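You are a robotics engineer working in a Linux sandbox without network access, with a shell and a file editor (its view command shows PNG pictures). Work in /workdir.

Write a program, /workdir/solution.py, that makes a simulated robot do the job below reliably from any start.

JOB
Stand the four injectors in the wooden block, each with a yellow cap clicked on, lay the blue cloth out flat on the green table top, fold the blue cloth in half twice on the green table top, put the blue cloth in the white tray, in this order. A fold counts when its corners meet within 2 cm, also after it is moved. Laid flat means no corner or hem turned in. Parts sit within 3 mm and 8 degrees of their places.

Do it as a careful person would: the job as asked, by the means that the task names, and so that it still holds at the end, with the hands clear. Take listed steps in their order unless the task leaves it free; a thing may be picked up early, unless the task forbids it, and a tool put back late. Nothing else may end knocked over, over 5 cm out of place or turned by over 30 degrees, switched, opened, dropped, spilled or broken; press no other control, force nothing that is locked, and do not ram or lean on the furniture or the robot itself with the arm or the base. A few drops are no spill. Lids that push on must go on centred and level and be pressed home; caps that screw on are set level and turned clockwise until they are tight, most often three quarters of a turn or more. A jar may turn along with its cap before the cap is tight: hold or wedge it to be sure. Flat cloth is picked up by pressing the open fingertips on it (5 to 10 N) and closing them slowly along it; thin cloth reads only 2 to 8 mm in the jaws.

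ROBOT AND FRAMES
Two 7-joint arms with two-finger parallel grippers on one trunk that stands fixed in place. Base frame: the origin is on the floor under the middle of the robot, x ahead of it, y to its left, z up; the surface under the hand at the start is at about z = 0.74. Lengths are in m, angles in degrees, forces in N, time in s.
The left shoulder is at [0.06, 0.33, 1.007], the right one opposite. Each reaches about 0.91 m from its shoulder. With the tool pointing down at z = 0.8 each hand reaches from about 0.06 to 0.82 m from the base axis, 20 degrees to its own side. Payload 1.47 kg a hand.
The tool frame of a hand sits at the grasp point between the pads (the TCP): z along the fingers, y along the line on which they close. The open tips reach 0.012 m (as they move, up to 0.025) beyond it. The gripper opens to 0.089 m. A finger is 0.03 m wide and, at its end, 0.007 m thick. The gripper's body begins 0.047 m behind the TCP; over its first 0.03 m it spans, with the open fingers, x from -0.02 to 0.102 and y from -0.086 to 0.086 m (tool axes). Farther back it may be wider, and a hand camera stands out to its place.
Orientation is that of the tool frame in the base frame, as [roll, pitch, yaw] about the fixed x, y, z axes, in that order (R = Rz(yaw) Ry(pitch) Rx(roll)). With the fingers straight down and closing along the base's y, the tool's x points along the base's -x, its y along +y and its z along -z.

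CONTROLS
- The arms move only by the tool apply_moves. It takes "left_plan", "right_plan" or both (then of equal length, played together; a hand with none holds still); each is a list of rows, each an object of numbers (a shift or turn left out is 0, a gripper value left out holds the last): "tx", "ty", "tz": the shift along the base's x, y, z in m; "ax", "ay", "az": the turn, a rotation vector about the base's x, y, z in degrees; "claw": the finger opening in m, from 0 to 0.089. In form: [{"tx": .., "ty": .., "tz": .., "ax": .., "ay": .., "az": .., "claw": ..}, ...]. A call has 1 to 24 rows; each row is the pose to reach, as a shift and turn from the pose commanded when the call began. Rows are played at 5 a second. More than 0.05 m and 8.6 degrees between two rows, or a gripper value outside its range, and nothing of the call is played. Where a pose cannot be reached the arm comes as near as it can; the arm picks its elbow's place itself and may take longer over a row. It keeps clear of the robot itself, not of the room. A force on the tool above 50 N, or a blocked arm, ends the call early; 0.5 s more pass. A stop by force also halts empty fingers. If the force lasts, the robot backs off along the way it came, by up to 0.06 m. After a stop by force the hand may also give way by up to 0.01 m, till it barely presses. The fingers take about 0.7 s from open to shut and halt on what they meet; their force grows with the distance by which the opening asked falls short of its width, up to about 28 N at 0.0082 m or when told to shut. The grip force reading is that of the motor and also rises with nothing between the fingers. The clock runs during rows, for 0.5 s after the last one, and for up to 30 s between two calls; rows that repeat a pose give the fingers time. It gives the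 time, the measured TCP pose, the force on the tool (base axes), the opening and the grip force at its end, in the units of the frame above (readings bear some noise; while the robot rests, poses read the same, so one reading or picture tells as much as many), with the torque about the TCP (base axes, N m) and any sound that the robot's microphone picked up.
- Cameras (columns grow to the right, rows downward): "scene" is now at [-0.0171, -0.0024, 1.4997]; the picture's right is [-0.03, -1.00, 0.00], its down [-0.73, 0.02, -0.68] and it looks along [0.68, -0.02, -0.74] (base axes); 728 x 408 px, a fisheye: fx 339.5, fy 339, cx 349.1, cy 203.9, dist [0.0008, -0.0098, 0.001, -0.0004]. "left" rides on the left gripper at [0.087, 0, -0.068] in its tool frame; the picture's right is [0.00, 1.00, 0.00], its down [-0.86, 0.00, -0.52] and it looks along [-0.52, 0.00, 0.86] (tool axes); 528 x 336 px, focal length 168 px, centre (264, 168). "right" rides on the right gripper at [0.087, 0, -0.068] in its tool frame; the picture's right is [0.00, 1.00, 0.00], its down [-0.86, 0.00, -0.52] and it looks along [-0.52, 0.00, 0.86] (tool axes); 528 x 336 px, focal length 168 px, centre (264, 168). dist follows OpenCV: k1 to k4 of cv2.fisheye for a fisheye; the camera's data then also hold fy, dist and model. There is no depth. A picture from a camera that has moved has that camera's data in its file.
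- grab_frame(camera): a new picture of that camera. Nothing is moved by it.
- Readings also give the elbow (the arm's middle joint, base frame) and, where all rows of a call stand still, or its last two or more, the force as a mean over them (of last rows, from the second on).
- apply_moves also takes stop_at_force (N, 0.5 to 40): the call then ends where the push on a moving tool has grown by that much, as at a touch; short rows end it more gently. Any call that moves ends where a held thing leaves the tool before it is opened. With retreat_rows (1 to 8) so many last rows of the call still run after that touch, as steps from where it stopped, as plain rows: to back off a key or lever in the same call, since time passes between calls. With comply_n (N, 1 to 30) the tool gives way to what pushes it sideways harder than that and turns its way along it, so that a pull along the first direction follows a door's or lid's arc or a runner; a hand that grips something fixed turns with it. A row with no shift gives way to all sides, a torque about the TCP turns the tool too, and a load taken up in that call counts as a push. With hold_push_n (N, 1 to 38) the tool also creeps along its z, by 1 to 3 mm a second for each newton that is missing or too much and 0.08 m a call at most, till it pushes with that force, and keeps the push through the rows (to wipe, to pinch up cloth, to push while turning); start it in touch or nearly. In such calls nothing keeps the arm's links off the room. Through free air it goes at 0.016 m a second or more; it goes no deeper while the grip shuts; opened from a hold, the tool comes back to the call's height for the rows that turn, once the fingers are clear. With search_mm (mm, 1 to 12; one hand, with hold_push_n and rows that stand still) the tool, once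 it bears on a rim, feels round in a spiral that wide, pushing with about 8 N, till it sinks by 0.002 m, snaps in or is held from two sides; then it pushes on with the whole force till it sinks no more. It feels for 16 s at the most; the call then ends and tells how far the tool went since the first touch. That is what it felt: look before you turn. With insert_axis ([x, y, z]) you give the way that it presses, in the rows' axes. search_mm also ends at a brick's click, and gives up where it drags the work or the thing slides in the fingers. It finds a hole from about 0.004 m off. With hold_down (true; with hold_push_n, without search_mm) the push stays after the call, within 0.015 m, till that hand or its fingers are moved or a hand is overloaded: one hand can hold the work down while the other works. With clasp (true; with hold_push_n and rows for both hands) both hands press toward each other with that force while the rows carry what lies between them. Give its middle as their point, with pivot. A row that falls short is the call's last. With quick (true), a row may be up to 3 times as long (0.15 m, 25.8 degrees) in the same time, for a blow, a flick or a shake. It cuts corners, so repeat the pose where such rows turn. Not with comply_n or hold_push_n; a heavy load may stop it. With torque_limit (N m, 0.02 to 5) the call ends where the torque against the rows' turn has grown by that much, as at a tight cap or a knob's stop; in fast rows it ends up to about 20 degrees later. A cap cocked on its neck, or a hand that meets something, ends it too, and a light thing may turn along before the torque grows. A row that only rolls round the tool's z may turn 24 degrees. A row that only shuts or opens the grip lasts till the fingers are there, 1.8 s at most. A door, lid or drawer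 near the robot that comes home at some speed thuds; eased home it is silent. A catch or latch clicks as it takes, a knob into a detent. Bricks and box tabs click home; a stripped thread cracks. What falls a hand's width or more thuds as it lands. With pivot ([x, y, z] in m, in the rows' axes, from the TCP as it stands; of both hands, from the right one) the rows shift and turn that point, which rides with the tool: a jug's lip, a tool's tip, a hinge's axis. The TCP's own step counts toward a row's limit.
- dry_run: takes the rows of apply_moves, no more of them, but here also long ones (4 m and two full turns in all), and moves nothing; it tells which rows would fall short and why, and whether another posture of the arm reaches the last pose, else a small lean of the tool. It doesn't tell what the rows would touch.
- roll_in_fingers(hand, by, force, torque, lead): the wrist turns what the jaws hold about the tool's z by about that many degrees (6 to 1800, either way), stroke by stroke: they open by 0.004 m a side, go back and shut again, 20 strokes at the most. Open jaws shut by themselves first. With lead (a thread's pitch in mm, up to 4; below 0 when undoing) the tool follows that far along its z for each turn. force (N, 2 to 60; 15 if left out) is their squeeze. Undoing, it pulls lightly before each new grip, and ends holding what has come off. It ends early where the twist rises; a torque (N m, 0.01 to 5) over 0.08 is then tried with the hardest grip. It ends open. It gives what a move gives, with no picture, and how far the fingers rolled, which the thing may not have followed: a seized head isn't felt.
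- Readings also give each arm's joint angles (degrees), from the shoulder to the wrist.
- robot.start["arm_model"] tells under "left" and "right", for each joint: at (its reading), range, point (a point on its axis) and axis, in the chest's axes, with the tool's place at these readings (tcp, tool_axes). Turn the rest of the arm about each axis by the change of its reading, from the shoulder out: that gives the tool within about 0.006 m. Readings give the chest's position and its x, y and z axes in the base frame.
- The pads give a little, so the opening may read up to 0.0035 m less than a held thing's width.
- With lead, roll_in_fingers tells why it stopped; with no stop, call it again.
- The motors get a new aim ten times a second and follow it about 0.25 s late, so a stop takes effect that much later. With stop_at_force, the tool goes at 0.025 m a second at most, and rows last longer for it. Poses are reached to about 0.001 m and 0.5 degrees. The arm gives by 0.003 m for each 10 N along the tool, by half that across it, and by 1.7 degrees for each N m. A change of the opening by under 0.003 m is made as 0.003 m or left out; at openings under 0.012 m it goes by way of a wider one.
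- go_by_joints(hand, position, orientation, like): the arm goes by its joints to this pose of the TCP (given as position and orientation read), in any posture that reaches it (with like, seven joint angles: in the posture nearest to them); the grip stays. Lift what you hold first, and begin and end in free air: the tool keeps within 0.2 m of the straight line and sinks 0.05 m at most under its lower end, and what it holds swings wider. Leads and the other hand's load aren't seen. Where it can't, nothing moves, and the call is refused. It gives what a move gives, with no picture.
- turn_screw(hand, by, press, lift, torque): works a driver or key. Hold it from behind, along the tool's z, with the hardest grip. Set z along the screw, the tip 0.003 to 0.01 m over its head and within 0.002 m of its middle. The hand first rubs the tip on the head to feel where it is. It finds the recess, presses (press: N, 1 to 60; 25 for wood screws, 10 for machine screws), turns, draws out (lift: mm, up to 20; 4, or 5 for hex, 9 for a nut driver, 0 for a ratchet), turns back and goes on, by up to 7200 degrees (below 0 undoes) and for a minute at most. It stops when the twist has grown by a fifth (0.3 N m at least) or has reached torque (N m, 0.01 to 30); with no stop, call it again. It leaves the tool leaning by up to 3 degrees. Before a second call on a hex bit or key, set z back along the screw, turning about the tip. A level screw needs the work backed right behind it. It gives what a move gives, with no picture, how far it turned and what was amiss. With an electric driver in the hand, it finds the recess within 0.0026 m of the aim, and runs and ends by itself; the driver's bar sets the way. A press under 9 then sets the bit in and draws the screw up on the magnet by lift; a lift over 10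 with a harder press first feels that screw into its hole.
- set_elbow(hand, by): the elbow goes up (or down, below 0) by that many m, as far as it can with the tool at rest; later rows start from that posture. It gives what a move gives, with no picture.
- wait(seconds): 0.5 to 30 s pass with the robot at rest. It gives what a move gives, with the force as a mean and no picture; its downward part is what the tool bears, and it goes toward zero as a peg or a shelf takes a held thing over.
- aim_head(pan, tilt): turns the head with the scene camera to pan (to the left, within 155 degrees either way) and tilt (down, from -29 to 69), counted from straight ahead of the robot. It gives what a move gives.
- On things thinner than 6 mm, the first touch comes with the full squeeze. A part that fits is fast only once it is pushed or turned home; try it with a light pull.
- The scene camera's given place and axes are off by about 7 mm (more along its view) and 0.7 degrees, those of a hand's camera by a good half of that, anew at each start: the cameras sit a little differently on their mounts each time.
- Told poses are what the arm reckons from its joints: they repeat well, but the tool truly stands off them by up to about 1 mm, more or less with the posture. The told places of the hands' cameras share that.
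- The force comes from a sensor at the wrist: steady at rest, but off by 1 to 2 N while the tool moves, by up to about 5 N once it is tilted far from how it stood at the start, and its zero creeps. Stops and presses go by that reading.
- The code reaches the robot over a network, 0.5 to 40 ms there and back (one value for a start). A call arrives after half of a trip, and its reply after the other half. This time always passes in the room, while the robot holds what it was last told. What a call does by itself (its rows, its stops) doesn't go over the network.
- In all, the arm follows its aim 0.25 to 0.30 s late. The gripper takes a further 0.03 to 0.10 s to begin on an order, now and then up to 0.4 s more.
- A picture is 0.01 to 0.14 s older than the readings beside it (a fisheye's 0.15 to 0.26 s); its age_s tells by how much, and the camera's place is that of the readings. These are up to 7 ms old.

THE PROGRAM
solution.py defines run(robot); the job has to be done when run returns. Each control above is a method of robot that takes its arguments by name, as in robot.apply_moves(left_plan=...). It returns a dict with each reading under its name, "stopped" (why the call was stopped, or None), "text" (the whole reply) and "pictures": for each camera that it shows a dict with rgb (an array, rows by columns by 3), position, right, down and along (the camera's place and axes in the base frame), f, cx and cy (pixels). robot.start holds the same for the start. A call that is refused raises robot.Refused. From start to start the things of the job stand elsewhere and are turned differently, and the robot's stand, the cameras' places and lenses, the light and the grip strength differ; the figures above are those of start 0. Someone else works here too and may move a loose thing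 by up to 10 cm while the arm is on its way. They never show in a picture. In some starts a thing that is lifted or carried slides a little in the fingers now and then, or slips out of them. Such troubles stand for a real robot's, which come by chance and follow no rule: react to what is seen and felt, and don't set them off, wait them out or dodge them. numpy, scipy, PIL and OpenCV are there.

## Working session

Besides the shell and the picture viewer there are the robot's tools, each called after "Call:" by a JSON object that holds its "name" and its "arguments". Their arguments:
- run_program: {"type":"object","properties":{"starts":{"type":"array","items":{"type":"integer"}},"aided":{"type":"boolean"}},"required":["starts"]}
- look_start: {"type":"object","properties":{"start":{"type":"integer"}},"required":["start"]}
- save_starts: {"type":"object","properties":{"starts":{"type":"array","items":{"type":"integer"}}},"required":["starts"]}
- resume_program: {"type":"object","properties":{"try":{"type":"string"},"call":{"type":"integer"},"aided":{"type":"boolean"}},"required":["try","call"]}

Start 0 reads:
clock: 0.0
left_position: [0.4589, 0.4783, 1.0239]
left_orientation: [179.9, -0.1, 179.9]
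left_force: [0.0, 0.0, 0.0]
left_torque: [0.0, 0.0, 0.0]
left_gripper_width: 0.0888
left_grasp_force: 0.1
left_joint angles: [-65.2, -13.6, 40.6, 118.2, 9.2, 72.5, 151.7]
left_elbow: [0.078, 0.288, 1.3009]
right_position: [0.4629, -0.0012, 1.0907]
right_orientation: [-179.9, -0.1, -180.0]
right_force: [0.0, 0.0, 0.0]
right_torque: [0.0, 0.0, 0.0]
right_gripper_width: 0.0888
right_grasp_force: 0.1
right_joint angles: [26.4, 9.0, 14.3, 86.0, -2.2, 85.4, -139.2]
right_elbow: [0.1399, -0.2759, 1.2879]
chest position: [-0.0, 0.0002, 1.0069]
chest axes: [[1.0, 0.0, 0.0], [0.0, 1.0, 0.0], [0.0, 0.0, 1.0]]
head pan, tilt: [-1.6, 47.3]
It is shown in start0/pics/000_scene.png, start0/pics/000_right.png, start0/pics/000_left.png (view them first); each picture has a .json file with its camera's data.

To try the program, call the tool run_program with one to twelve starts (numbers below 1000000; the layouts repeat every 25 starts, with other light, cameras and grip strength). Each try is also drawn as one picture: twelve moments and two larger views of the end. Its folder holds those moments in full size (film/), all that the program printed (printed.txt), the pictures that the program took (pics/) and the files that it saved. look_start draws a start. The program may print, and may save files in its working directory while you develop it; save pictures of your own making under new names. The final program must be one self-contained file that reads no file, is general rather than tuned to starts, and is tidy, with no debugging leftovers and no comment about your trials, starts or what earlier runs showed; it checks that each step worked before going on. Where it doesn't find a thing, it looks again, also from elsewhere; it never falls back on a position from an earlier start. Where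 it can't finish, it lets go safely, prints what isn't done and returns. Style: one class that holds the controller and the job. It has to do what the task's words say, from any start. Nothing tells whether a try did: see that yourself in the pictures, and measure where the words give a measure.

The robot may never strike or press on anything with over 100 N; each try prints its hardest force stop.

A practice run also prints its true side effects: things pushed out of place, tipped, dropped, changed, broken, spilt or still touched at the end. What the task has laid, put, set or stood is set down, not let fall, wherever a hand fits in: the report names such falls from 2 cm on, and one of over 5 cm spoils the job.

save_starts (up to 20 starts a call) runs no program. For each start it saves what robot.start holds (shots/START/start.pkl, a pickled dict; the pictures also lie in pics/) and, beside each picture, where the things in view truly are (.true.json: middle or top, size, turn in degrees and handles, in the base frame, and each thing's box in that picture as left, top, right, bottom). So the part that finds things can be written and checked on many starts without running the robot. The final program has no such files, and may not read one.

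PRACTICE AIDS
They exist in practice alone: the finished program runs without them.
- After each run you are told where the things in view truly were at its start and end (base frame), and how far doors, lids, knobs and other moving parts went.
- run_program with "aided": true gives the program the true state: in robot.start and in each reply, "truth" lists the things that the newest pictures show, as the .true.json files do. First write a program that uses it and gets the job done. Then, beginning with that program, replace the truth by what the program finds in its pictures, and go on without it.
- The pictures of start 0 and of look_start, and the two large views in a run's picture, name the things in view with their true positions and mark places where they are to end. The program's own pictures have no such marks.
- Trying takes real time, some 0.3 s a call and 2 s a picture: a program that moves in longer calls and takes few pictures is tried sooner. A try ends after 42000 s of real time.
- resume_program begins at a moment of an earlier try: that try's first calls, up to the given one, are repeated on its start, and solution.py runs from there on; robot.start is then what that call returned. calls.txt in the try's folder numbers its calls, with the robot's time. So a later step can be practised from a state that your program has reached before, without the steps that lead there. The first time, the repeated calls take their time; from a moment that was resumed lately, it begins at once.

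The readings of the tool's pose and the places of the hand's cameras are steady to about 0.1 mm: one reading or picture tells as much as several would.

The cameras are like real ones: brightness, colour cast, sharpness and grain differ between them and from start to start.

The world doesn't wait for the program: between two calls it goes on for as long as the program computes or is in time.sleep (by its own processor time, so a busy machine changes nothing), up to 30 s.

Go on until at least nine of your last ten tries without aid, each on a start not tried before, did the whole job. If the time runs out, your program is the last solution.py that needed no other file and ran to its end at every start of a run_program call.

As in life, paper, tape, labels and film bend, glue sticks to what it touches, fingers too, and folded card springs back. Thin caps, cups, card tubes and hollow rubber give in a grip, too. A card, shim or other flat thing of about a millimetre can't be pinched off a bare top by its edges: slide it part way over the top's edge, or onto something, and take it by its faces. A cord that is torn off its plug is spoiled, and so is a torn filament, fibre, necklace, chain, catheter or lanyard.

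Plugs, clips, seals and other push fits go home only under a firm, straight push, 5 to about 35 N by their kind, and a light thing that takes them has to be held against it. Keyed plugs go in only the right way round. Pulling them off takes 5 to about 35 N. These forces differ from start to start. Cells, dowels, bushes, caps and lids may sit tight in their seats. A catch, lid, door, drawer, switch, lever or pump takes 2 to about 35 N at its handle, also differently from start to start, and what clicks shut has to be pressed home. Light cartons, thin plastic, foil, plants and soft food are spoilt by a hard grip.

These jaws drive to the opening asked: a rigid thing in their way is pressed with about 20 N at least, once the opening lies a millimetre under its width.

```bash
cd /workdir; ls -laR . | head -50; cat start0/pics/*.json; nproc; free -g; python3 -c "import cv2, numpy, scipy; print(cv2.__version__, numpy.__version__, scipy.__version__)"; pip list 2>/dev/null
```

```text
.:
total 16
drwxr-xr-x  4 agent agent 4096 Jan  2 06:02 .
drwxr-xr-x 22 root  root  4096 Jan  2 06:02 ..
drwxr-xr-x  2 agent agent 4096 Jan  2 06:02 pics
drwxr-xr-x  3 agent agent 4096 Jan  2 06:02 start0

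./pics:
total 8
drwxr-xr-x 2 agent agent 4096 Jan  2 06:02 .
drwxr-xr-x 4 agent agent 4096 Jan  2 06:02 ..

./start0:
total 12
drwxr-xr-x 3 agent agent 4096 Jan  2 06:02 .
drwxr-xr-x 4 agent agent 4096 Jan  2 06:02 ..
drwxr-xr-x 2 agent agent 4096 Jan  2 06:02 pics

./start0/pics:
total 932
drwxr-xr-x 2 agent agent   4096 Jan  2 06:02 .
drwxr-xr-x 3 agent agent   4096 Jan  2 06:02 ..
-rw-r--r-- 1 agent agent    195 Jan  1  1970 000_left.json
-rw-r--r-- 1 agent agent 261508 Jan  1  1970 000_left.png
-rw-r--r-- 1 agent agent    197 Jan  1  1970 000_right.json
-rw-r--r-- 1 agent agent 249532 Jan  1  1970 000_right.png
-rw-r--r-- 1 agent agent    275 Jan  1  1970 000_scene.json
-rw-r--r-- 1 agent agent 419330 Jan  1  1970 000_scene.png
{"position": [0.3733, 0.4778, 1.0918], "right": [0.0024, 1.0, 0.0001], "down": [0.8567, -0.0021, 0.5158], "along": [0.5158, -0.001, -0.8567], "f": 167.5, "cx": 264.0, "cy": 168.0, "age_s": 0.027}{"position": [0.3763, -0.0007, 1.1589], "right": [-0.0001, 1.0, -0.002], "down": [0.8568, 0.0011, 0.5157], "along": [0.5157, -0.0016, -0.8568], "f": 167.5, "cx": 264.0, "cy": 168.0, "age_s": 0.025}{"position": [-0.0171, -0.0024, 1.4997], "right": [-0.0286, -0.9996, 0.0], "down": [-0.7348, 0.021, -0.678], "along": [0.6777, -0.0194, -0.7351], "f": 339.5, "cx": 349.1, "cy": 203.9, "fy": 339.0, "dist": [0.0008, -0.0098, 0.001, -0.0004], "model": "fisheye", "age_s": 0.201}2
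               total        used        free      shared  buff/cache   available
Mem:               3           0           3           0           0           3
Swap:              0           0           0
4.12.0 2.3.5 1.16.1
```

View /workdir/start0/pics/000_scene.png

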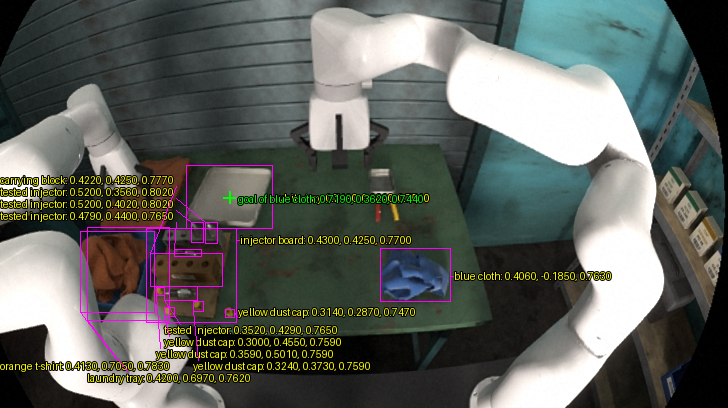

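View /workdir/start0/pics/000_right.png

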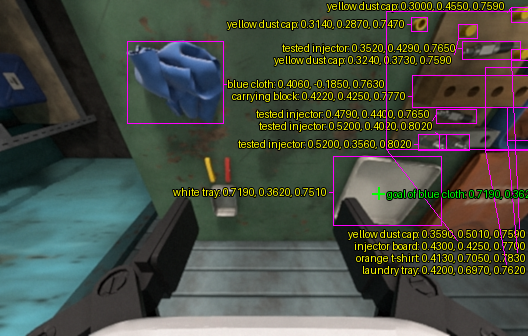

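View /workdir/start0/pics/000_left.png

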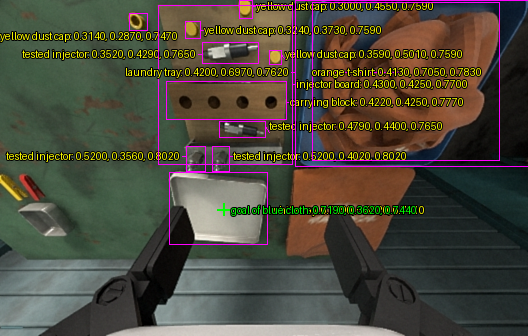

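Call:
{"name": "save_starts", "arguments": {"starts": [0,1,2,3,4,5,6,7,8,9,10,11,12,13,14]}}

```text
shots/0: start.pkl, pics/000_scene.true.json, pics/000_right.true.json, pics/000_left.true.json
shots/1: start.pkl, pics/000_scene.true.json, pics/000_right.true.json, pics/000_left.true.json
shots/2: start.pkl, pics/000_scene.true.json, pics/000_right.true.json, pics/000_left.true.json
shots/3: start.pkl, pics/000_scene.true.json, pics/000_right.true.json, pics/000_left.true.json
shots/4: start.pkl, pics/000_scene.true.json, pics/000_right.true.json, pics/000_left.true.json
shots/5: start.pkl, pics/000_scene.true.json, pics/000_right.true.json, pics/000_left.true.json
shots/6: start.pkl, pics/000_scene.true.json, pics/000_right.true.json, pics/000_left.true.json
shots/7: start.pkl, pics/000_scene.true.json, pics/000_right.true.json, pics/000_left.true.json
shots/8: start.pkl, pics/000_scene.true.json, pics/000_right.true.json, pics/000_left.true.json
shots/9: start.pkl, pics/000_scene.true.json, pics/000_right.true.json, pics/000_left.true.json
shots/10: start.pkl, pics/000_scene.true.json, pics/000_right.true.json, pics/000_left.true.json
shots/11: start.pkl, pics/000_scene.true.json, pics/000_right.true.json, pics/000_left.true.json
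shots/12: start.pkl, pics/000_scene.true.json, pics/000_right.true.json, pics/000_left.true.json
shots/13: start.pkl, pics/000_scene.true.json, pics/000_right.true.json, pics/000_left.true.json
shots/14: start.pkl, pics/000_scene.true.json, pics/000_right.true.json, pics/000_left.true.json
```

```bash
cd /workdir; ls shots/0 shots/0/pics; cat shots/0/pics/000_left.true.json; echo; python3 -c "
import pickle
d=pickle.load(open('shots/0/start.pkl','rb'))
for k,v in d.items():
    if k!='pictures': print(k, ':', v)
for c,p in d['pictures'].items(): print(c,{k:(v if k!='rgb' else v.shape) for k,v in p.items()})
"
```

```text
shots/0:
pics
start.pkl

shots/0/pics:
000_left.json
000_left.png
000_left.true.json
000_right.json
000_right.png
000_right.true.json
000_scene.json
000_scene.png
000_scene.true.json
{"time_s": 0.0, "things": [{"name": "tested injector", "centre": [0.479, 0.44, 0.765], "size": [0.025, 0.025, 0.09], "yaw": 80.0, "tilt": 94, "foot_top_z": [0.749, 0.781], "box": [219, 121, 265, 137]}, {"name": "tested injector", "centre": [0.352, 0.429, 0.765], "size": [0.025, 0.025, 0.09], "yaw": 96.0, "tilt": 94, "foot_top_z": [0.749, 0.781], "box": [202, 42, 258, 63]}, {"name": "tested injector", "centre": [0.52, 0.402, 0.802], "size": [0.025, 0.025, 0.09], "yaw": -90.0, "tilt": 0, "foot_top_z": [0.757, 0.847], "box": [212, 146, 229, 171]}, {"name": "tested injector", "centre": [0.52, 0.356, 0.802], "size": [0.025, 0.025, 0.09], "yaw": -90.0, "tilt": 0, "foot_top_z": [0.757, 0.847], "box": [186, 146, 205, 171]}, {"name": "yellow dust cap", "centre": [0.3, 0.455, 0.759], "size": [0.017, 0.017, 0.014], "yaw": 31.0, "tilt": 0, "foot_top_z": [0.752, 0.766], "box": [239, 0, 252, 18]}, {"name": "yellow dust cap", "centre": [0.314, 0.287, 0.747], "size": [0.017, 0.017, 0.014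], "yaw": -14.0, "tilt": 180, "foot_top_z": [0.74, 0.754], "box": [129, 13, 147, 30]}, {"name": "yellow dust cap", "centre": [0.359, 0.501, 0.759], "size": [0.017, 0.017, 0.014], "yaw": -96.0, "tilt": 0, "foot_top_z": [0.752, 0.766], "box": [269, 50, 281, 64]}, {"name": "yellow dust cap", "centre": [0.324, 0.373, 0.759], "size": [0.017, 0.017, 0.014], "yaw": 127.0, "tilt": 0, "foot_top_z": [0.752, 0.766], "box": [185, 21, 200, 38]}, {"name": "blue cloth", "centre": [0.406, -0.185, 0.763], "corners": [[0.349, -0.25, 0.744], [0.407, -0.267, 0.761], [0.502, -0.134, 0.741], [0.371, -0.097, 0.745]], "top_z": 0.814, "own_corners": [[0.502, -0.134, 0.741], [0.456, -0.232, 0.741], [0.359, -0.194, 0.801], [0.428, -0.095, 0.741]], "lies_open": 0.21}, {"name": "green table top", "top": [0.62, 0.24, 0.74], "size": [1.2, 0.68], "yaw": -90.0}, {"name": "cloth tray", "top": [0.719, 0.362, 0.744], "size": [0.229, 0.229], "yaw": -97.0}, {"name": "carrying block", "centre": [0.422, 0.425, 0.777], "size": [0.184, 0.054, 0.05], "yaw": -90.0, "tilt": 0, "foot_top_z": [0.752, 0.802], "box": [166, 81, 286, 119]}, {"name": "injector board", "centre": [0.43, 0.425, 0.77], "size": [0.2, 0.27, 0.06], "yaw": -90.0, "tilt": 0, "foot_top_z": [0.74, 0.8], "box": [158, 5, 292, 164]}, {"name": "orange t-shirt", "centre": [0.413, 0.705, 0.783], "corners": [[0.302, 0.804, 0.751], [0.322, 0.582, 0.751], [0.537, 0.624, 0.746], [0.504, 0.779, 0.796]], "top_z": 0.897, "own_corners": [[0.294, 0.705, 0.749], [0.452, 0.721, 0.745], [0.314, 0.589, 0.756], [0.336, 0.786, 0.749]], "lies_open": 0.14, "neck": [0.541, 0.634, 0.746], "box": [312, 2, 499, 160]}, {"name": "laundry tray", "centre": [0.42, 0.697, 0.762], "size": [0.29, 0.264, 0.045], "yaw": -90.0, "tilt": 0, "foot_top_z": [0.74, 0.785], "box": [295, 0, 528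, 166]}, {"name": "white tray", "centre": [0.719, 0.362, 0.751], "size": [0.235, 0.235, 0.022], "yaw": -97.0, "tilt": 0, "foot_top_z": [0.74, 0.762], "box": [169, 172, 267, 244]}]}
stopped : None
text : clock: 0.0
left_position: [0.4589, 0.4783, 1.0239]
left_orientation: [179.9, -0.1, 179.9]
left_force: [0.0, 0.0, 0.0]
left_torque: [0.0, 0.0, 0.0]
left_gripper_width: 0.0888
left_grasp_force: 0.1
left_joint angles: [-65.2, -13.6, 40.6, 118.2, 9.2, 72.5, 151.7]
left_elbow: [0.078, 0.288, 1.3009]
right_position: [0.4629, -0.0012, 1.0907]
right_orientation: [-179.9, -0.1, -180.0]
right_force: [0.0, 0.0, 0.0]
right_torque: [0.0, 0.0, 0.0]
right_gripper_width: 0.0888
right_grasp_force: 0.1
right_joint angles: [26.4, 9.0, 14.3, 86.0, -2.2, 85.4, -139.2]
right_elbow: [0.1399, -0.2759, 1.2879]
chest position: [-0.0, 0.0002, 1.0069]
chest axes: [[1.0, 0.0, 0.0], [0.0, 1.0, 0.0], [0.0, 0.0, 1.0]]
head pan, tilt: [-1.6, 47.3]
clock : 0.0
left_position : [0.4589, 0.4783, 1.0239]
left_orientation : [179.9, -0.1, 179.9]
left_force : [0.0, 0.0, 0.0]
left_torque : [0.0, 0.0, 0.0]
left_gripper_width : 0.0888
left_grasp_force : 0.1
left_joint angles : [-65.2, -13.6, 40.6, 118.2, 9.2, 72.5, 151.7]
left_elbow : [0.078, 0.288, 1.3009]
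right_position : [0.4629, -0.0012, 1.0907]
right_orientation : [-179.9, -0.1, -180.0]
right_force : [0.0, 0.0, 0.0]
right_torque : [0.0, 0.0, 0.0]
right_gripper_width : 0.0888
right_grasp_force : 0.1
right_joint angles : [26.4, 9.0, 14.3, 86.0, -2.2, 85.4, -139.2]
right_elbow : [0.1399, -0.2759, 1.2879]
chest position : [-0.0, 0.0002, 1.0069]
chest axes : [[1.0, 0.0, 0.0], [0.0, 1.0, 0.0], [0.0, 0.0, 1.0]]
head pan, tilt : [-1.6, 47.3]
arm_model : {'left': {'at': [-65.16, -13.63, 40.6, 118.21, 9.17, 72.47, 151.71], 'range': [[-175.0, 175.0], [-116.0, 118.0], [-175.0, 175.0], [-3.0, 181.0], [-175.0, 175.0], [-95.0, 178.0], [-175.0, 175.0]], 'point': [[0.06, 0.33, 0.0], [0.06, 0.33, 0.0], [0.031, 0.2673, 0.2847], [0.0783, 0.2881, 0.2941], [0.3923, 0.4423, 0.2637], [0.3923, 0.4423, 0.2637], [0.4592, 0.4782, 0.1667]], 'axis': [[0.0, 0.0, -1.0], [-0.9075, 0.4201, 0.0], [0.099, 0.2139, -0.9718], [-0.4233, 0.8929, 0.1534], [-0.8404, -0.4503, 0.3018], [-0.4719, 0.8817, 0.0014], [0.0011, -0.0009, 1.0]], 'slides': [False, False, False, False, False, False, False], 'tcp': [0.459, 0.4784, 0.0169], 'tool_axes': [[-1.0, 0.0024, 0.0012], [0.0024, 1.0, 0.0009], [-0.0011, 0.0009, -1.0]]}, 'right': {'at': [26.45, 9.01, 14.32, 85.99, -2.23, 85.37, -139.22], 'range': [[-175.0, 175.0], [-116.0, 118.0], [-175.0, 175.0], [-3.0, 181.0], [-175.0, 175.0], [-95.0, 178.0], [-175.0, 175.0]], 'point': [[0.06, -0.33, 0.0], [0.06, -0.33, 0.0], [0.1011, -0.3096, 0.2894], [0.1403, -0.2755, 0.2814], [0.4055, -0.0507, 0.3304], [0.4055, -0.0507, 0.3304], [0.463, -0.0012, 0.2333]], 'axis': [[0.0, 0.0, 1.0], [-0.4454, 0.8953, 0.0], [0.1403, 0.0698, 0.9877], [-0.6503, 0.7587, 0.0388], [0.7546, 0.651, -0.0823], [-0.6532, 0.7572, 0.0], [-0.0012, -0.0011, -1.0]], 'slides': [False, False, False, False, False, False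, False], 'tcp': [0.4628, -0.0013, 0.0835], 'tool_axes': [[-1.0, 0.0, 0.0013], [0.0, 1.0, -0.0011], [-0.0012, -0.0011, -1.0]]}}
scene {'position': array([-0.0171, -0.0024,  1.4997]), 'right': array([-0.0286, -0.9996,  0.    ]), 'down': array([-0.7348,  0.021 , -0.678 ]), 'along': array([ 0.6777, -0.0194, -0.7351]), 'f': 339.5, 'cx': 349.1, 'cy': 203.9, 'fy': 339.0, 'dist': array([ 0.0008, -0.0098,  0.001 , -0.0004]), 'model': 'fisheye', 'age_s': 0.201, 'rgb': (408, 728, 3)}
right {'position': array([ 3.7630e-01, -7.0000e-04,  1.1589e+00]), 'right': array([-1.e-04,  1.e+00, -2.e-03]), 'down': array([0.8568, 0.0011, 0.5157]), 'along': array([ 0.5157, -0.0016, -0.8568]), 'f': 167.5, 'cx': 264.0, 'cy': 168.0, 'age_s': 0.025, 'rgb': (336, 528, 3)}
left {'position': array([0.3733, 0.4778, 1.0918]), 'right': array([2.4e-03, 1.0e+00, 1.0e-04]), 'down': array([ 0.8567, -0.0021,  0.5158]), 'along': array([ 0.5158, -0.001 , -0.8567]), 'f': 167.5, 'cx': 264.0, 'cy': 168.0, 'age_s': 0.027, 'rgb': (336, 528, 3)}
```

```bash
cd /workdir; python3 -c "
import cv2,numpy as np
ims=[cv2.imread(f'shots/{i}/pics/000_scene.png') for i in range(15)]
cv2.imwrite('/tmp/a.png',np.vstack([np.hstack(ims[i:i+2]) for i in range(0,8,2)]))
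ims.append(ims[0]*0)
cv2.imwrite('/tmp/b.png',np.vstack([np.hstack(ims[i:i+2]) for i in range(8,16,2)]))
"
```

```text
(no output)
```

View /tmp/a.png

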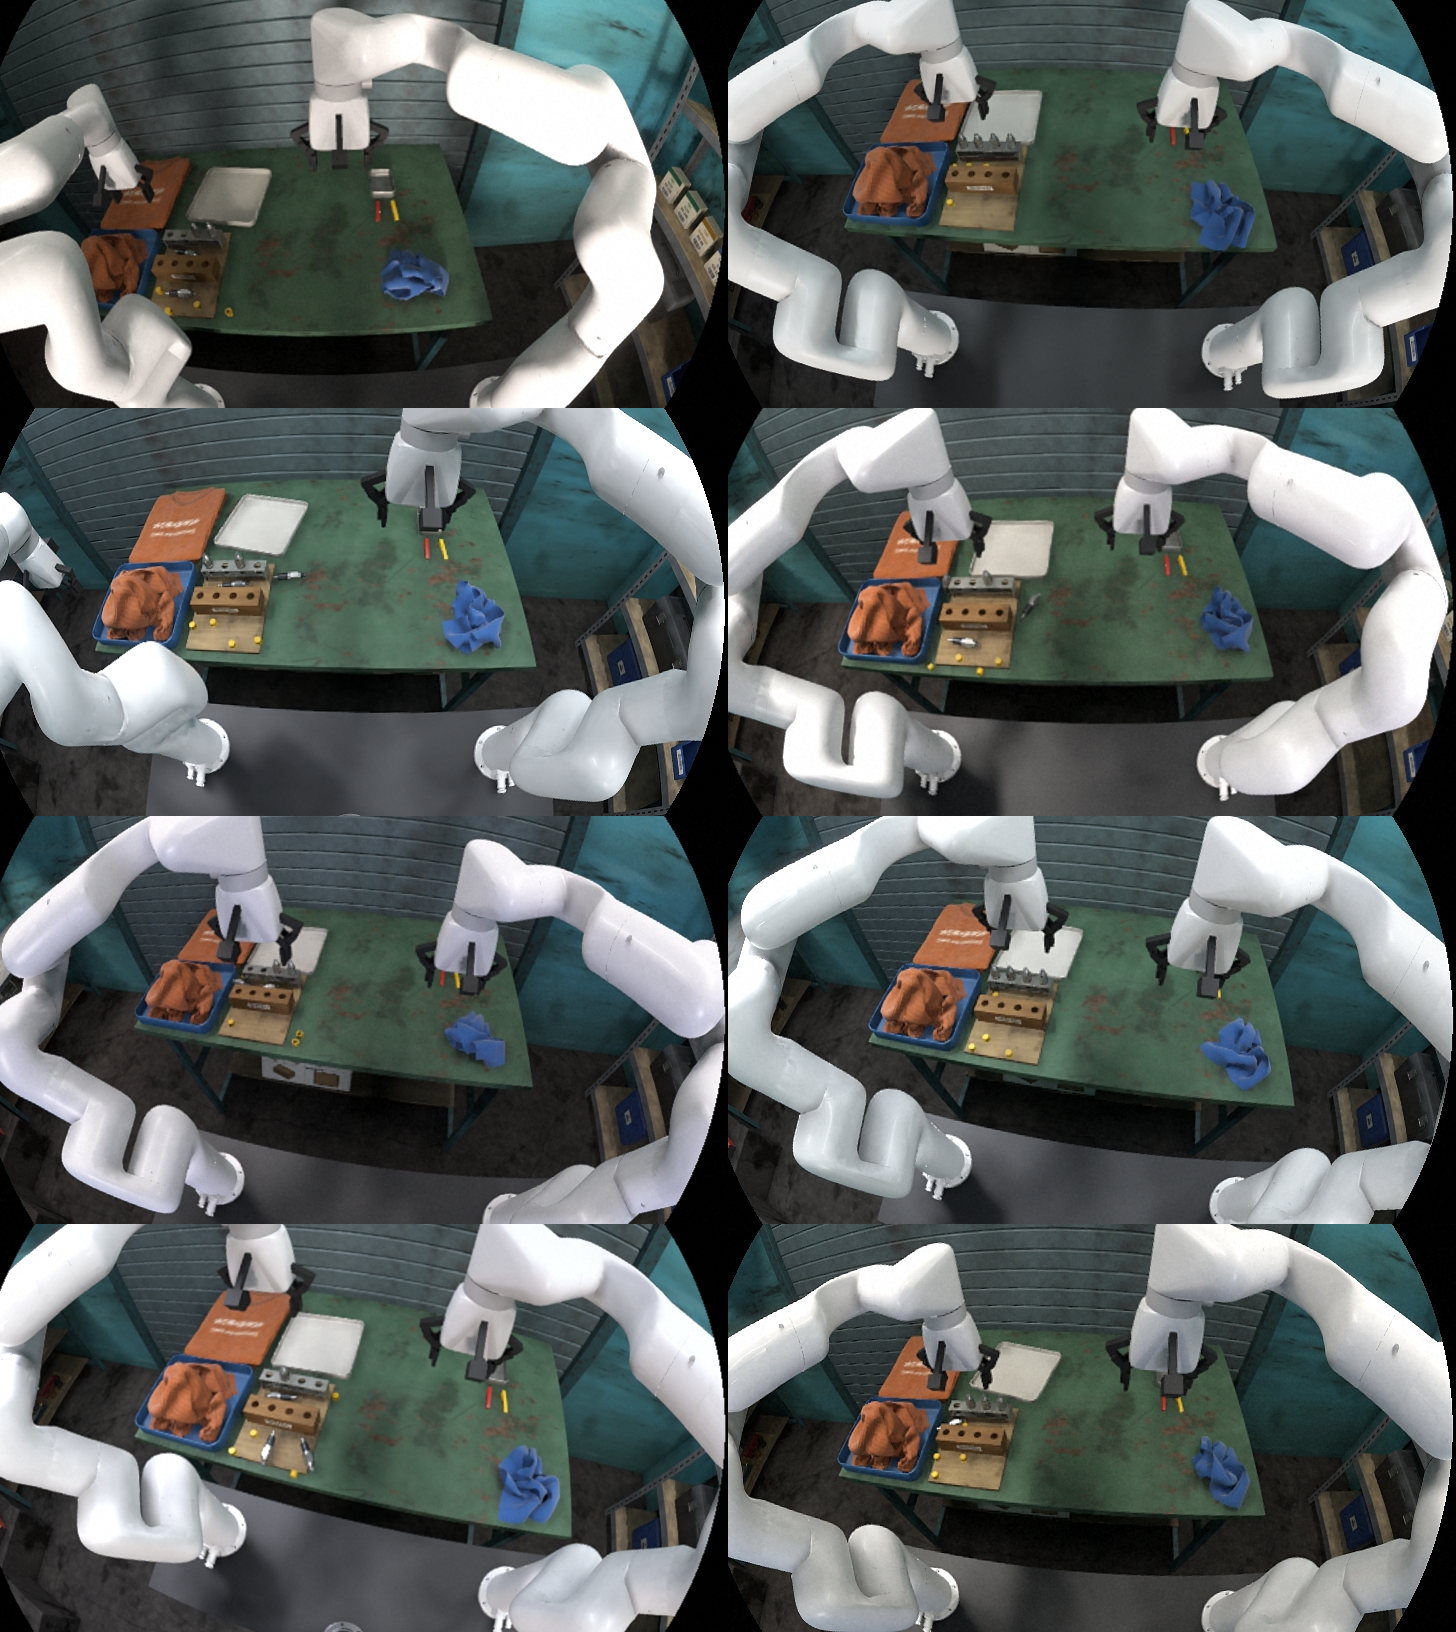

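View /tmp/b.png

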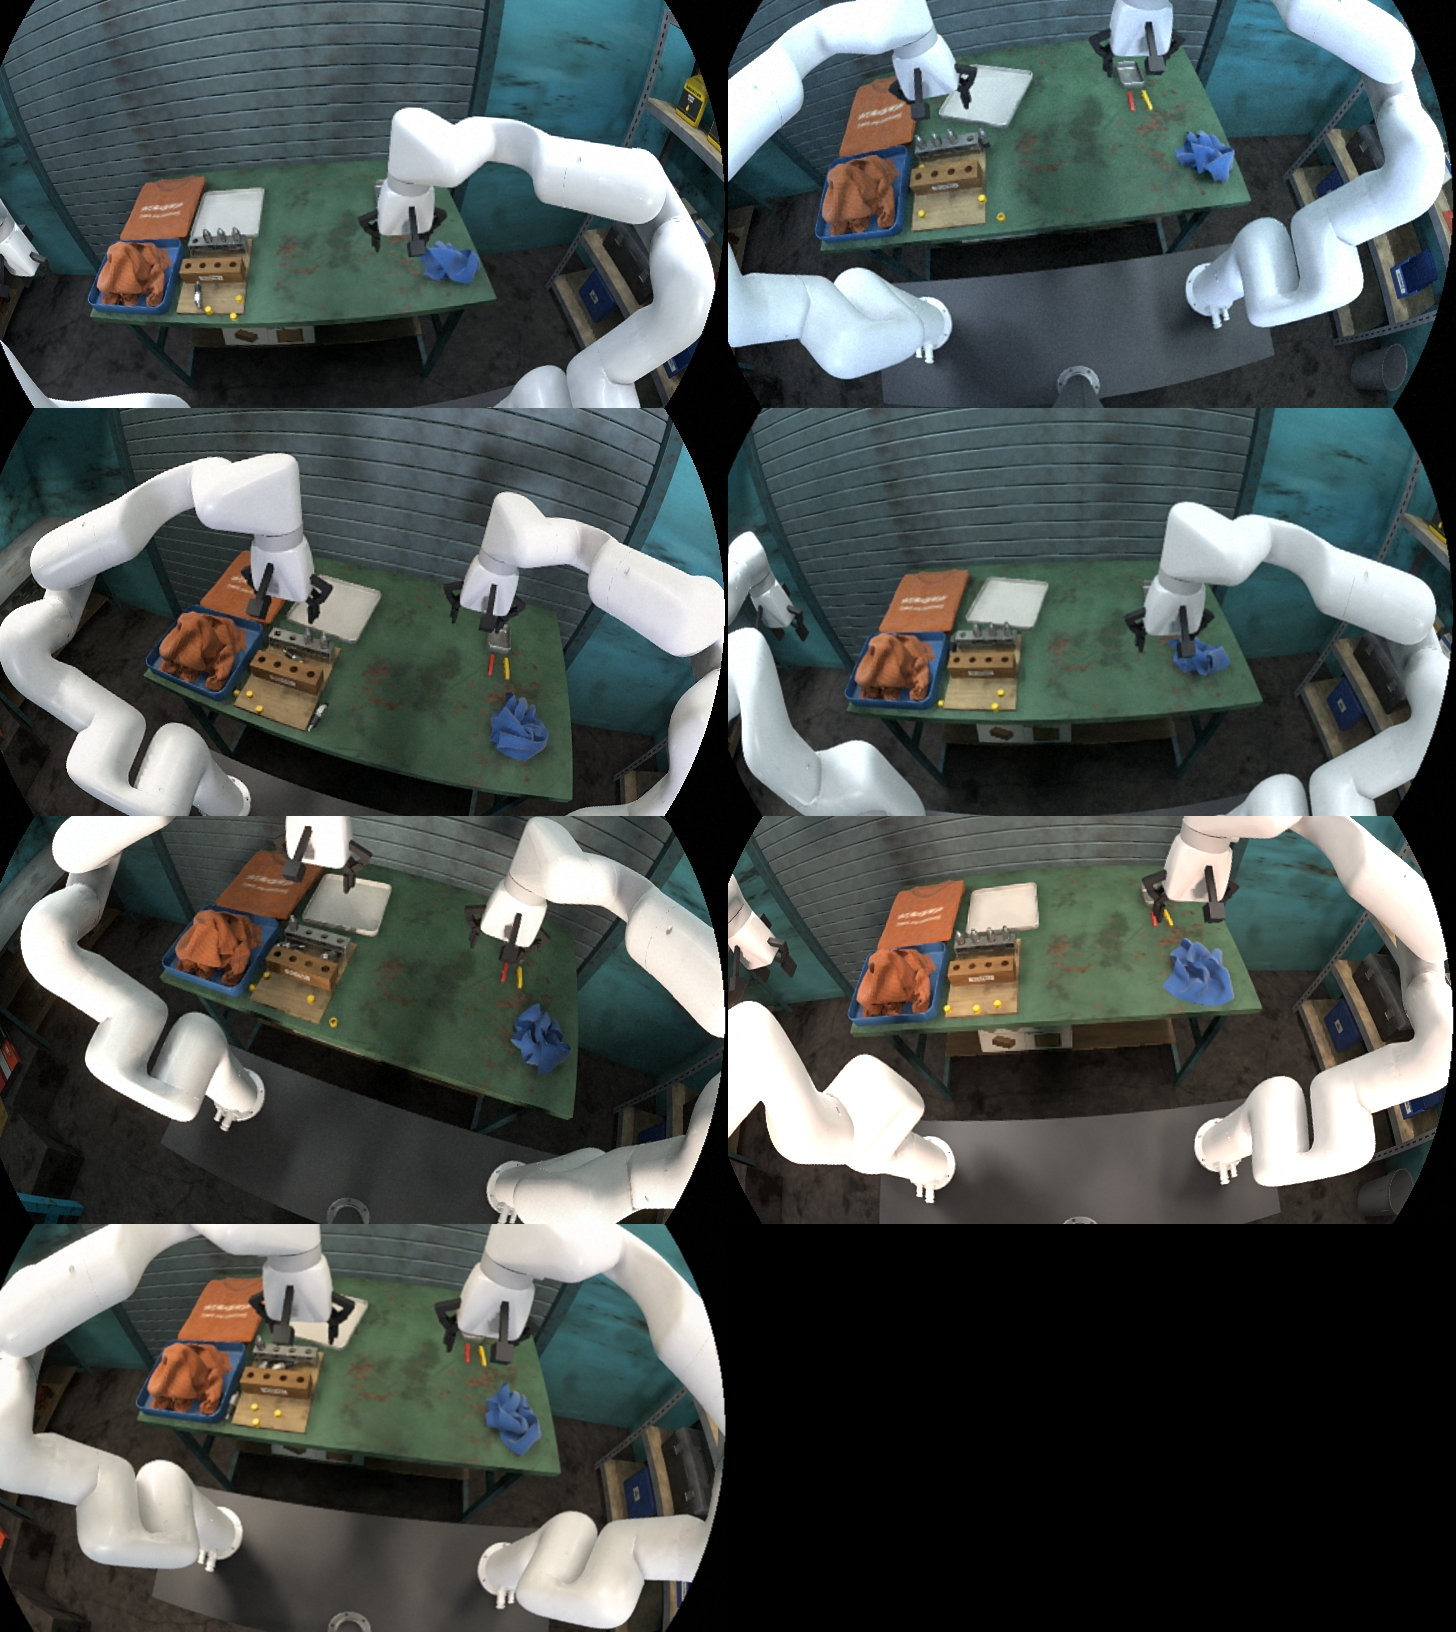

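```bash
cd /workdir; cat > tab.py <<'E'
import json,pickle,numpy as np,sys
for i in range(15):
    d=pickle.load(open(f'shots/{i}/start.pkl','rb'))
    th={}
    for c in ['scene','left','right']:
        try: t=json.load(open(f'shots/{i}/pics/000_{c}.true.json'))['things']
        except: continue
        for x in t: th[(x['name'],tuple(x.get('centre',x.get('top'))))]=x
    g=lambda n:[x for k,x in th.items() if k[0]==n]
    B=g('injector board')[0]; a=np.radians(B['yaw']+90); R=np.array([[np.cos(a),np.sin(a)],[-np.sin(a),np.cos(a)]])
    loc=lambda x:(np.round(R@(np.array(x.get('centre',x.get('top'))[:2])-B['centre'][:2])*1000).astype(int).tolist(),round((x.get('centre',x.get('top'))[2]-B['foot_top_z'][0])*1000))
    print('==',i,'board',B['centre'],B['yaw'],B['size'],'chest',d['chest position'],'L',d['left_position'],d['left_orientation'],'R',d['right_position'])
    for n in ['green table top','carrying block','white tray','laundry tray']:
        for x in g(n): print('  ',n,loc(x),x['yaw']-B['yaw'],x['size'],end=';')
    print()
    print('   inj',[(loc(x),x['yaw']-B['yaw'],x['tilt']) for x in g('tested injector')])
    print('   cap',[(loc(x),x['tilt']) for x in g('yellow dust cap')])
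    for x in g('blue cloth'): print('   cloth',x['centre'],loc(x),x['lies_open'],x['top_z'])
    print('   ',set(k[0] for k in th)-{'green table top','carrying block','white tray','laundry tray','tested injector','yellow dust cap','blue cloth','injector board','orange t-shirt','cloth tray'})
E
python3 tab.py
```

```text
== 0 board [0.43, 0.425, 0.77] -90.0 [0.2, 0.27, 0.06] chest [-0.0, 0.0002, 1.0069] L [0.4589, 0.4783, 1.0239] [179.9, -0.1, 179.9] R [0.4629, -0.0012, 1.0907]
   green table top ([190, -185], 0) 0.0 [1.2, 0.68];   carrying block ([-8, 0], 37) 0.0 [0.184, 0.054, 0.05];   white tray ([289, -63], 11) -7.0 [0.235, 0.235, 0.022];   laundry tray ([-10, 272], 22) 0.0 [0.29, 0.264, 0.045];
   inj [(([49, 15], 25), 170.0, 94), (([-78, 4], 25), 186.0, 94), (([90, -23], 62), 0.0, 0), (([90, -69], 62), 0.0, 0)]
   cap [(([-130, 30], 19), 0), (([-116, -138], 7), 180), (([-71, 76], 19), 0), (([-106, -52], 19), 0)]
   cloth [0.406, -0.185, 0.763] ([-24, -610], 23) 0.21 0.814
    set()
== 1 board [0.48, 0.275, 0.77] -90.0 [0.2, 0.27, 0.06] chest [-0.0001, -0.0001, 1.007] L [0.4653, 0.2627, 1.0252] [180.0, 0.0, 180.0] R [0.431, -0.1678, 1.0103]
   green table top ([190, -185], 0) 0.0 [1.2, 0.68];   carrying block ([-8, 0], 37) 0.0 [0.184, 0.054, 0.05];
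   inj [(([90, 69], 62), 0.0, 0), (([90, 23], 62), 0.0, 0), (([90, -23], 62), 0.0, 0), (([90, -69], 62), 0.0, 0)]
   cap [(([48, 3], 19), 0), (([44, 98], 19), 0), (([49, 55], 19), 0), (([-73, 80], 19), 0)]
   cloth [0.413, -0.366, 0.757] ([-67, -641], 17) 0.29 0.798
    {'red peg', 'yellow peg'}
== 2 board [0.43, 0.325, 0.77] -90.0 [0.2, 0.27, 0.06] chest [0.0001, -0.0, 1.007] L [0.2979, 0.652, 1.0086] [-180.0, 0.0, -179.9] R [0.3814, -0.0878, 1.1017]
   green table top ([190, -185], 0) 0.0 [1.2, 0.68];   carrying block ([-8, 0], 37) 0.0 [0.184, 0.054, 0.05];   laundry tray ([-10, 272], 22) 0.0 [0.29, 0.264, 0.045];
   inj [(([90, 69], 62), 0.0, 0), (([50, -1], 25), 187.0, 94), (([90, -23], 62), 0.0, 0), (([91, -146], 13), -83.0, 90)]
   cap [(([-62, 33], 19), 0), (([-73, 90], 19), 0), (([-119, -31], 19), 0), (([-107, -95], 19), 0)]
   cloth [0.406, -0.314, 0.758] ([-24, -639], 18) 0.25 0.798
    set()
== 3 board [0.43, 0.275, 0.77] -90.0 [0.2, 0.27, 0.06] chest [0.0001, -0.0001, 1.007] L [0.3956, 0.2403, 1.0611] [179.8, 0.1, -179.9] R [0.4501, -0.1073, 1.0244]
   green table top ([190, -185], 0) 0.0 [1.2, 0.68];   carrying block ([-8, 0], 37) 0.0 [0.184, 0.054, 0.05];
   inj [(([95, 106], 44), -2.0, 12), (([-76, 25], 25), 175.0, 94), (([90, -23], 62), 0.0, 0), (([48, -137], 13), -24.0, 90)]
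   cap [(([-119, 31], 19), 0), (([-150, -28], 9), 90), (([-145, 109], 8), 89), (([-124, -74], 19), 0)]
   cloth [0.438, -0.409, 0.759] ([8, -684], 19) 0.23 0.798
    {'red peg', 'yellow peg'}
== 4 board [0.58, 0.375, 0.77] -90.0 [0.2, 0.27, 0.06] chest [-0.0002, -0.0002, 1.0069] L [0.392, 0.2457, 1.117] [180.0, 0.0, -180.0] R [0.4494, -0.1108, 1.0509]
   green table top ([190, -185], 0) 0.0 [1.2, 0.68];   carrying block ([-8, 0], 37) 0.0 [0.184, 0.054, 0.05];
   inj [(([43, 12], 24), 117.0, 90), (([53, 84], 24), 74.0, 90), (([90, -23], 62), 0.0, 0), (([90, -69], 62), 0.0, 0)]
   cap [(([-95, 69], 19), 0), (([-121, -132], 7), 180), (([-93, -136], 7), 180)]
   cloth [0.543, -0.251, 0.763] ([-37, -626], 23) 0.22 0.809
    set()
== 5 board [0.48, 0.275, 0.77] -90.0 [0.2, 0.27, 0.06] chest [0.0001, 0.0, 1.0068] L [0.422, 0.1904, 1.0809] [-179.9, 0.2, 180.0] R [0.3759, -0.1103, 1.0828]
   green table top ([190, -185], 0) 0.0 [1.2, 0.68];   carrying block ([-8, 0], 37) 0.0 [0.184, 0.054, 0.05];
   inj [(([90, 69], 62), 0.0, 0), (([90, 23], 62), 0.0, 0), (([90, -23], 62), 0.0, 0), (([90, -69], 62), 0.0, 0)]
   cap [(([-123, 77], 19), 0), (([-88, 48], 19), 0), (([-122, -24], 19), 0), (([54, 66], 19), 0)]
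   cloth [0.465, -0.365, 0.757] ([-15, -640], 17) 0.3 0.804
    set()
== 6 board [0.38, 0.275, 0.77] -90.0 [0.2, 0.27, 0.06] chest [-0.0, 0.0001, 1.0069] L [0.3877, 0.2522, 1.1177] [-180.0, 0.0, 180.0] R [0.3812, -0.0896, 1.0684]
   green table top ([190, -185], 0) 0.0 [1.2, 0.68];   carrying block ([-8, 0], 37) 0.0 [0.184, 0.054, 0.05];
   inj [(([-97, 6], 25), 91.0, 94), (([90, 23], 62), 0.0, 0), (([51, 27], 25), 8.0, 94), (([-90, -91], 24), 213.0, 90)]
   cap [(([-68, 58], 19), 0), (([100, -110], 7), 0), (([-143, -72], 8), 90), (([-129, 94], 19), 0)]
   cloth [0.339, -0.38, 0.757] ([-41, -655], 17) 0.29 0.795
    {'red peg', 'yellow peg'}
== 7 board [0.48, 0.325, 0.77] -90.0 [0.2, 0.27, 0.06] chest [-0.0, -0.0001, 1.0069] L [0.4359, 0.2661, 1.0386] [-180.0, 0.0, 180.0] R [0.3801, -0.0928, 1.1134]
   green table top ([190, -185], 0) 0.0 [1.2, 0.68];   carrying block ([-8, 0], 37) 0.0 [0.184, 0.054, 0.05];   laundry tray ([-10, 273], 22) 0.0 [0.29, 0.264, 0.045];
   inj [(([46, 83], 24), 115.0, 90), (([90, 23], 62), 0.0, 0), (([90, -23], 62), 0.0, 0), (([90, -69], 62), 0.0, 0)]
   cap [(([-119, 79], 19), 0), (([-63, 92], 19), 0), (([-57, 15], 19), 0), (([49, 40], 19), 0)]
   cloth [0.448, -0.348, 0.76] ([-32, -673], 20) 0.24 0.811
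    set()Traceback (most recent call last):
  File "/workdir/tab.py", line 10, in <module>
    B=g('injector board')[0]; a=np.radians(B['yaw']+90); R=np.array([[np.cos(a),np.sin(a)],[-np.sin(a),np.cos(a)]])
      ~~~~~~~~~~~~~~~~~~~^^^
IndexError: list index out of range
```

```bash
cd /workdir; ls shots/8/pics; python3 -c "
import json
for c in ['scene','left','right']:
    print(c,[ (x['name'],x.get('centre')) for x in json.load(open(f'shots/8/pics/000_{c}.true.json'))['things']])
"; sed -i 's/for i in range(15)/for i in range(8,15)/; s/    B=g(.injector board.)\[0\];/    if not g("injector board"): continue\n    B=g("injector board")[0];/' tab.py; python3 tab.py
```

```text
000_left.json
000_left.png
000_left.true.json
000_right.json
000_right.png
000_right.true.json
000_scene.json
000_scene.png
000_scene.true.json
scene [('tested injector', [0.498, 0.36, 0.765]), ('tested injector', [0.67, 0.348, 0.802]), ('tested injector', [0.67, 0.302, 0.802]), ('tested injector', [0.67, 0.256, 0.802]), ('yellow dust cap', [0.45, 0.322, 0.759]), ('yellow dust cap', [0.485, 0.238, 0.759]), ('yellow dust cap', [0.436, 0.252, 0.747]), ('blue cloth', [0.559, -0.36, 0.761]), ('green table top', None), ('cloth tray', None), ('orange t-shirt', [0.563, 0.605, 0.783]), ('laundry tray', [0.57, 0.597, 0.762]), ('red peg', [0.785, -0.205, 0.746]), ('yellow peg', [0.785, -0.255, 0.746])]
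left [('tested injector', [0.498, 0.36, 0.765]), ('tested injector', [0.67, 0.348, 0.802]), ('tested injector', [0.67, 0.302, 0.802]), ('tested injector', [0.67, 0.256, 0.802]), ('yellow dust cap', [0.45, 0.322, 0.759]), ('yellow dust cap', [0.485, 0.238, 0.759]), ('yellow dust cap', [0.436, 0.252, 0.747]), ('blue cloth', [0.559, -0.36, 0.761]), ('green table top', None), ('cloth tray', None), ('orange t-shirt', [0.563, 0.605, 0.783]), ('laundry tray', [0.57, 0.597, 0.762]), ('red peg', [0.785, -0.205, 0.746]), ('yellow peg', [0.785, -0.255, 0.746])]
right [('tested injector', [0.498, 0.36, 0.765]), ('tested injector', [0.67, 0.348, 0.802]), ('tested injector', [0.67, 0.302, 0.802]), ('tested injector', [0.67, 0.256, 0.802]), ('yellow dust cap', [0.45, 0.322, 0.759]), ('yellow dust cap', [0.485, 0.238, 0.759]), ('yellow dust cap', [0.436, 0.252, 0.747]), ('blue cloth', [0.559, -0.36, 0.761]), ('green table top', None), ('cloth tray', None), ('orange t-shirt', [0.563, 0.605, 0.783]), ('laundry tray', [0.57, 0.597, 0.762]), ('red peg', [0.785, -0.205, 0.746]), ('yellow peg', [0.785, -0.255, 0.746])]
== 9 board [0.43, 0.275, 0.77] -90.0 [0.2, 0.27, 0.06] chest [-0.0001, -0.0001, 1.0071] L [0.42, 0.1938, 1.0395] [-180.0, 0.0, -179.9] R [0.4288, -0.1744, 1.0697]
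   green table top ([190, -185], 0) 0.0 [1.2, 0.68];   carrying block ([-8, 0], 37) 0.0 [0.184, 0.054, 0.05];   white tray ([302, -95], 11) -22.0 [0.235, 0.235, 0.022];
   inj [(([90, 69], 62), 0.0, 0), (([90, 23], 62), 0.0, 0), (([90, -23], 62), 0.0, 0), (([90, -105], 45), -10.0, 0)]
   cap [(([-95, 69], 19), 0), (([47, 81], 19), 0), (([-126, -140], 7), 180), (([-73, -95], 19), 0)]
   cloth [0.413, -0.423, 0.763] ([-17, -698], 23) 0.21 0.806
    {'yellow peg', 'red peg'}
== 10 board [0.43, 0.325, 0.77] -90.0 [0.2, 0.27, 0.06] chest [-0.0002, -0.0001, 1.0069] L [0.3805, 0.2638, 1.0636] [179.9, 0.0, 180.0] R [0.5228, -0.0888, 1.0075]
   green table top ([190, -185], 0) 0.0 [1.2, 0.68];   carrying block ([-8, 0], 37) 0.0 [0.184, 0.054, 0.05];
   inj [(([-90, -116], 12), 170.0, 90), (([49, 4], 24), 249.0, 90), (([90, -23], 62), 0.0, 0), (([90, -69], 62), 0.0, 0)]
   cap [(([-95, 69], 19), 0), (([-125, 25], 19), 0), (([-99, 107], 8), 90)]
   cloth [0.44, -0.289, 0.761] ([10, -614], 21) 0.24 0.8
    {'yellow peg', 'red peg', 'peg tin'}
== 12 board [0.43, 0.325, 0.77] -90.0 [0.2, 0.27, 0.06] chest [0.0002, -0.0001, 1.007] L [0.3982, 0.2358, 1.1054] [-180.0, 0.1, 180.0] R [0.4518, -0.1029, 1.0088]
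   green table top ([190, -185], 0) 0.0 [1.2, 0.68];   carrying block ([-12, 0], 37) -1.0 [0.184, 0.054, 0.05];
   inj [(([90, 69], 62), 0.0, 0), (([51, 70], 24), -71.0, 90), (([31, 20], 24), 90.0, 90), (([49, -61], 41), 37.0, 53)]
   cap [(([-84, -57], 19), 0), (([-99, 108], 8), 90), (([-120, -132], 7), 180), (([-58, 84], 19), 0)]
   cloth [0.447, -0.34, 0.76] ([17, -665], 20) 0.24 0.798
    {'yellow peg', 'red peg', 'peg tin'}
== 14 board [0.48, 0.275, 0.77] -90.0 [0.2, 0.27, 0.06] chest [-0.0001, 0.0, 1.007] L [0.3646, 0.1439, 1.0802] [180.0, 0.0, -179.9] R [0.3622, -0.1488, 1.0988]
   green table top ([190, -185], 0) 0.0 [1.2, 0.68];   carrying block ([-11, 0], 37) 0.0 [0.184, 0.054, 0.05];
   inj [(([90, 69], 62), 0.0, 0), (([-82, 114], 13), -3.0, 93), (([59, 0], 24), 119.0, 90), (([61, 56], 24), -31.0, 90)]
   cap [(([-84, 45], 19), 0), (([-128, 28], 19), 0), (([-95, -23], 19), 0)]
   cloth [0.466, -0.377, 0.759] ([-14, -652], 19) 0.25 0.799
    set()
```

```bash
mkdir -p /workdir/dev; cd /workdir; cat > dev/base0.py <<'E'
import numpy as np, cv2, pickle, json
from scipy.spatial.transform import Rotation as Rot
DOWN=np.diag([-1.,1,-1])
def rot(ax,deg): return Rot.from_euler(ax,deg,degrees=True).as_matrix()
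class B:
    def __init__(s,robot):
        s.r=robot; s.st=robot.start; s.truth=robot.start.get('truth')
    def call(s,name,**k):
        o=getattr(s.r,name)(**k)
        if 'left_position' in o: s.st=o
        if o.get('truth'): s.truth=o['truth']
        if o.get('stopped'): print('stopped',name,o['stopped'])
        return o
    def pose(s,h): return np.array(s.st[h+'_position']),Rot.from_euler('xyz',s.st[h+'_orientation'],degrees=True).as_matrix()
    def rows(s,h,p,R,step=0.04,claw=None):
        p0,R0=s.pose(h)
        d=np.zeros(3) if p is None else np.array(p)-p0
        rv=np.zeros(3) if R is None else Rot.from_matrix(R@R0.T).as_rotvec(degrees=True)
        n=int(max(1,np.ceil(np.linalg.norm(d)/step),np.ceil(np.linalg.norm(rv)/8)))
        out=[]
        for i in range(1,n+1):
            r=dict(zip(['tx','ty','tz','ax','ay','az'],map(float,np.r_[d,rv]*i/n)))
            if claw is not None: r['claw']=claw
            out.append(r)
        return out
    def move(s,h,p=None,R=None,step=0.04,claw=None,**k):
        while True:
            r=s.rows(h,p,R,step,claw)
            o=s.call('apply_moves',**{h+'_plan':r[:24]},**k)
            if len(r)<=24 or o.get('stopped'): return o
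    def grip(s,h,w): return s.call('apply_moves',**{h+'_plan':[{'claw':w}]})
    def pic(s,c): return s.call('grab_frame',camera=c)['pictures'][c]
    def things(s,n): return [t for t in s.truth if t['name']==n]
E
cat dev/base0.py > solution.py; cat >> solution.py <<'E'
def run(robot):
    b=B(robot)
    print(type(b.truth), len(b.truth))
    bd=np.array(b.things('injector board')[0]['centre']); bd[2]=0.74
    o=b.move('left',bd+[0,0,0.2],DOWN); print(o.keys(), o['pictures'].keys()); print(o['text'])
    b.pic('left')
    R=rot('y',31)@DOWN
    for dx,dy,z in [(0,0,.28),(-.08,0,.18),(.05,0,.19)]:
        cam=bd+[dx,dy,z]
        b.move('left',cam-R@[0.087,0,-0.068],R); o=b.pic('left'); print(o['position'],o['along'])
    b.move('left',bd+[0,0,0.2],DOWN)
    b.move('left',bd+[-0.0,0,0.1],DOWN); b.pic('left')
    b.move('left',bd+[-0.11,0,0.06],DOWN); b.pic('left')
    b.move('left',bd+[0,0,0.2],DOWN)
    R=rot('z',-90)@DOWN
    b.move('left',bd+[0.05,0.05,0.14],R); b.pic('left')
    b.move('left',bd+[0.0,0.2,0.3],DOWN)
    b.move('right',[0.4,-0.18,0.9],DOWN); b.pic('right')
    b.pic('scene')
E
```

```text
(no output)
```

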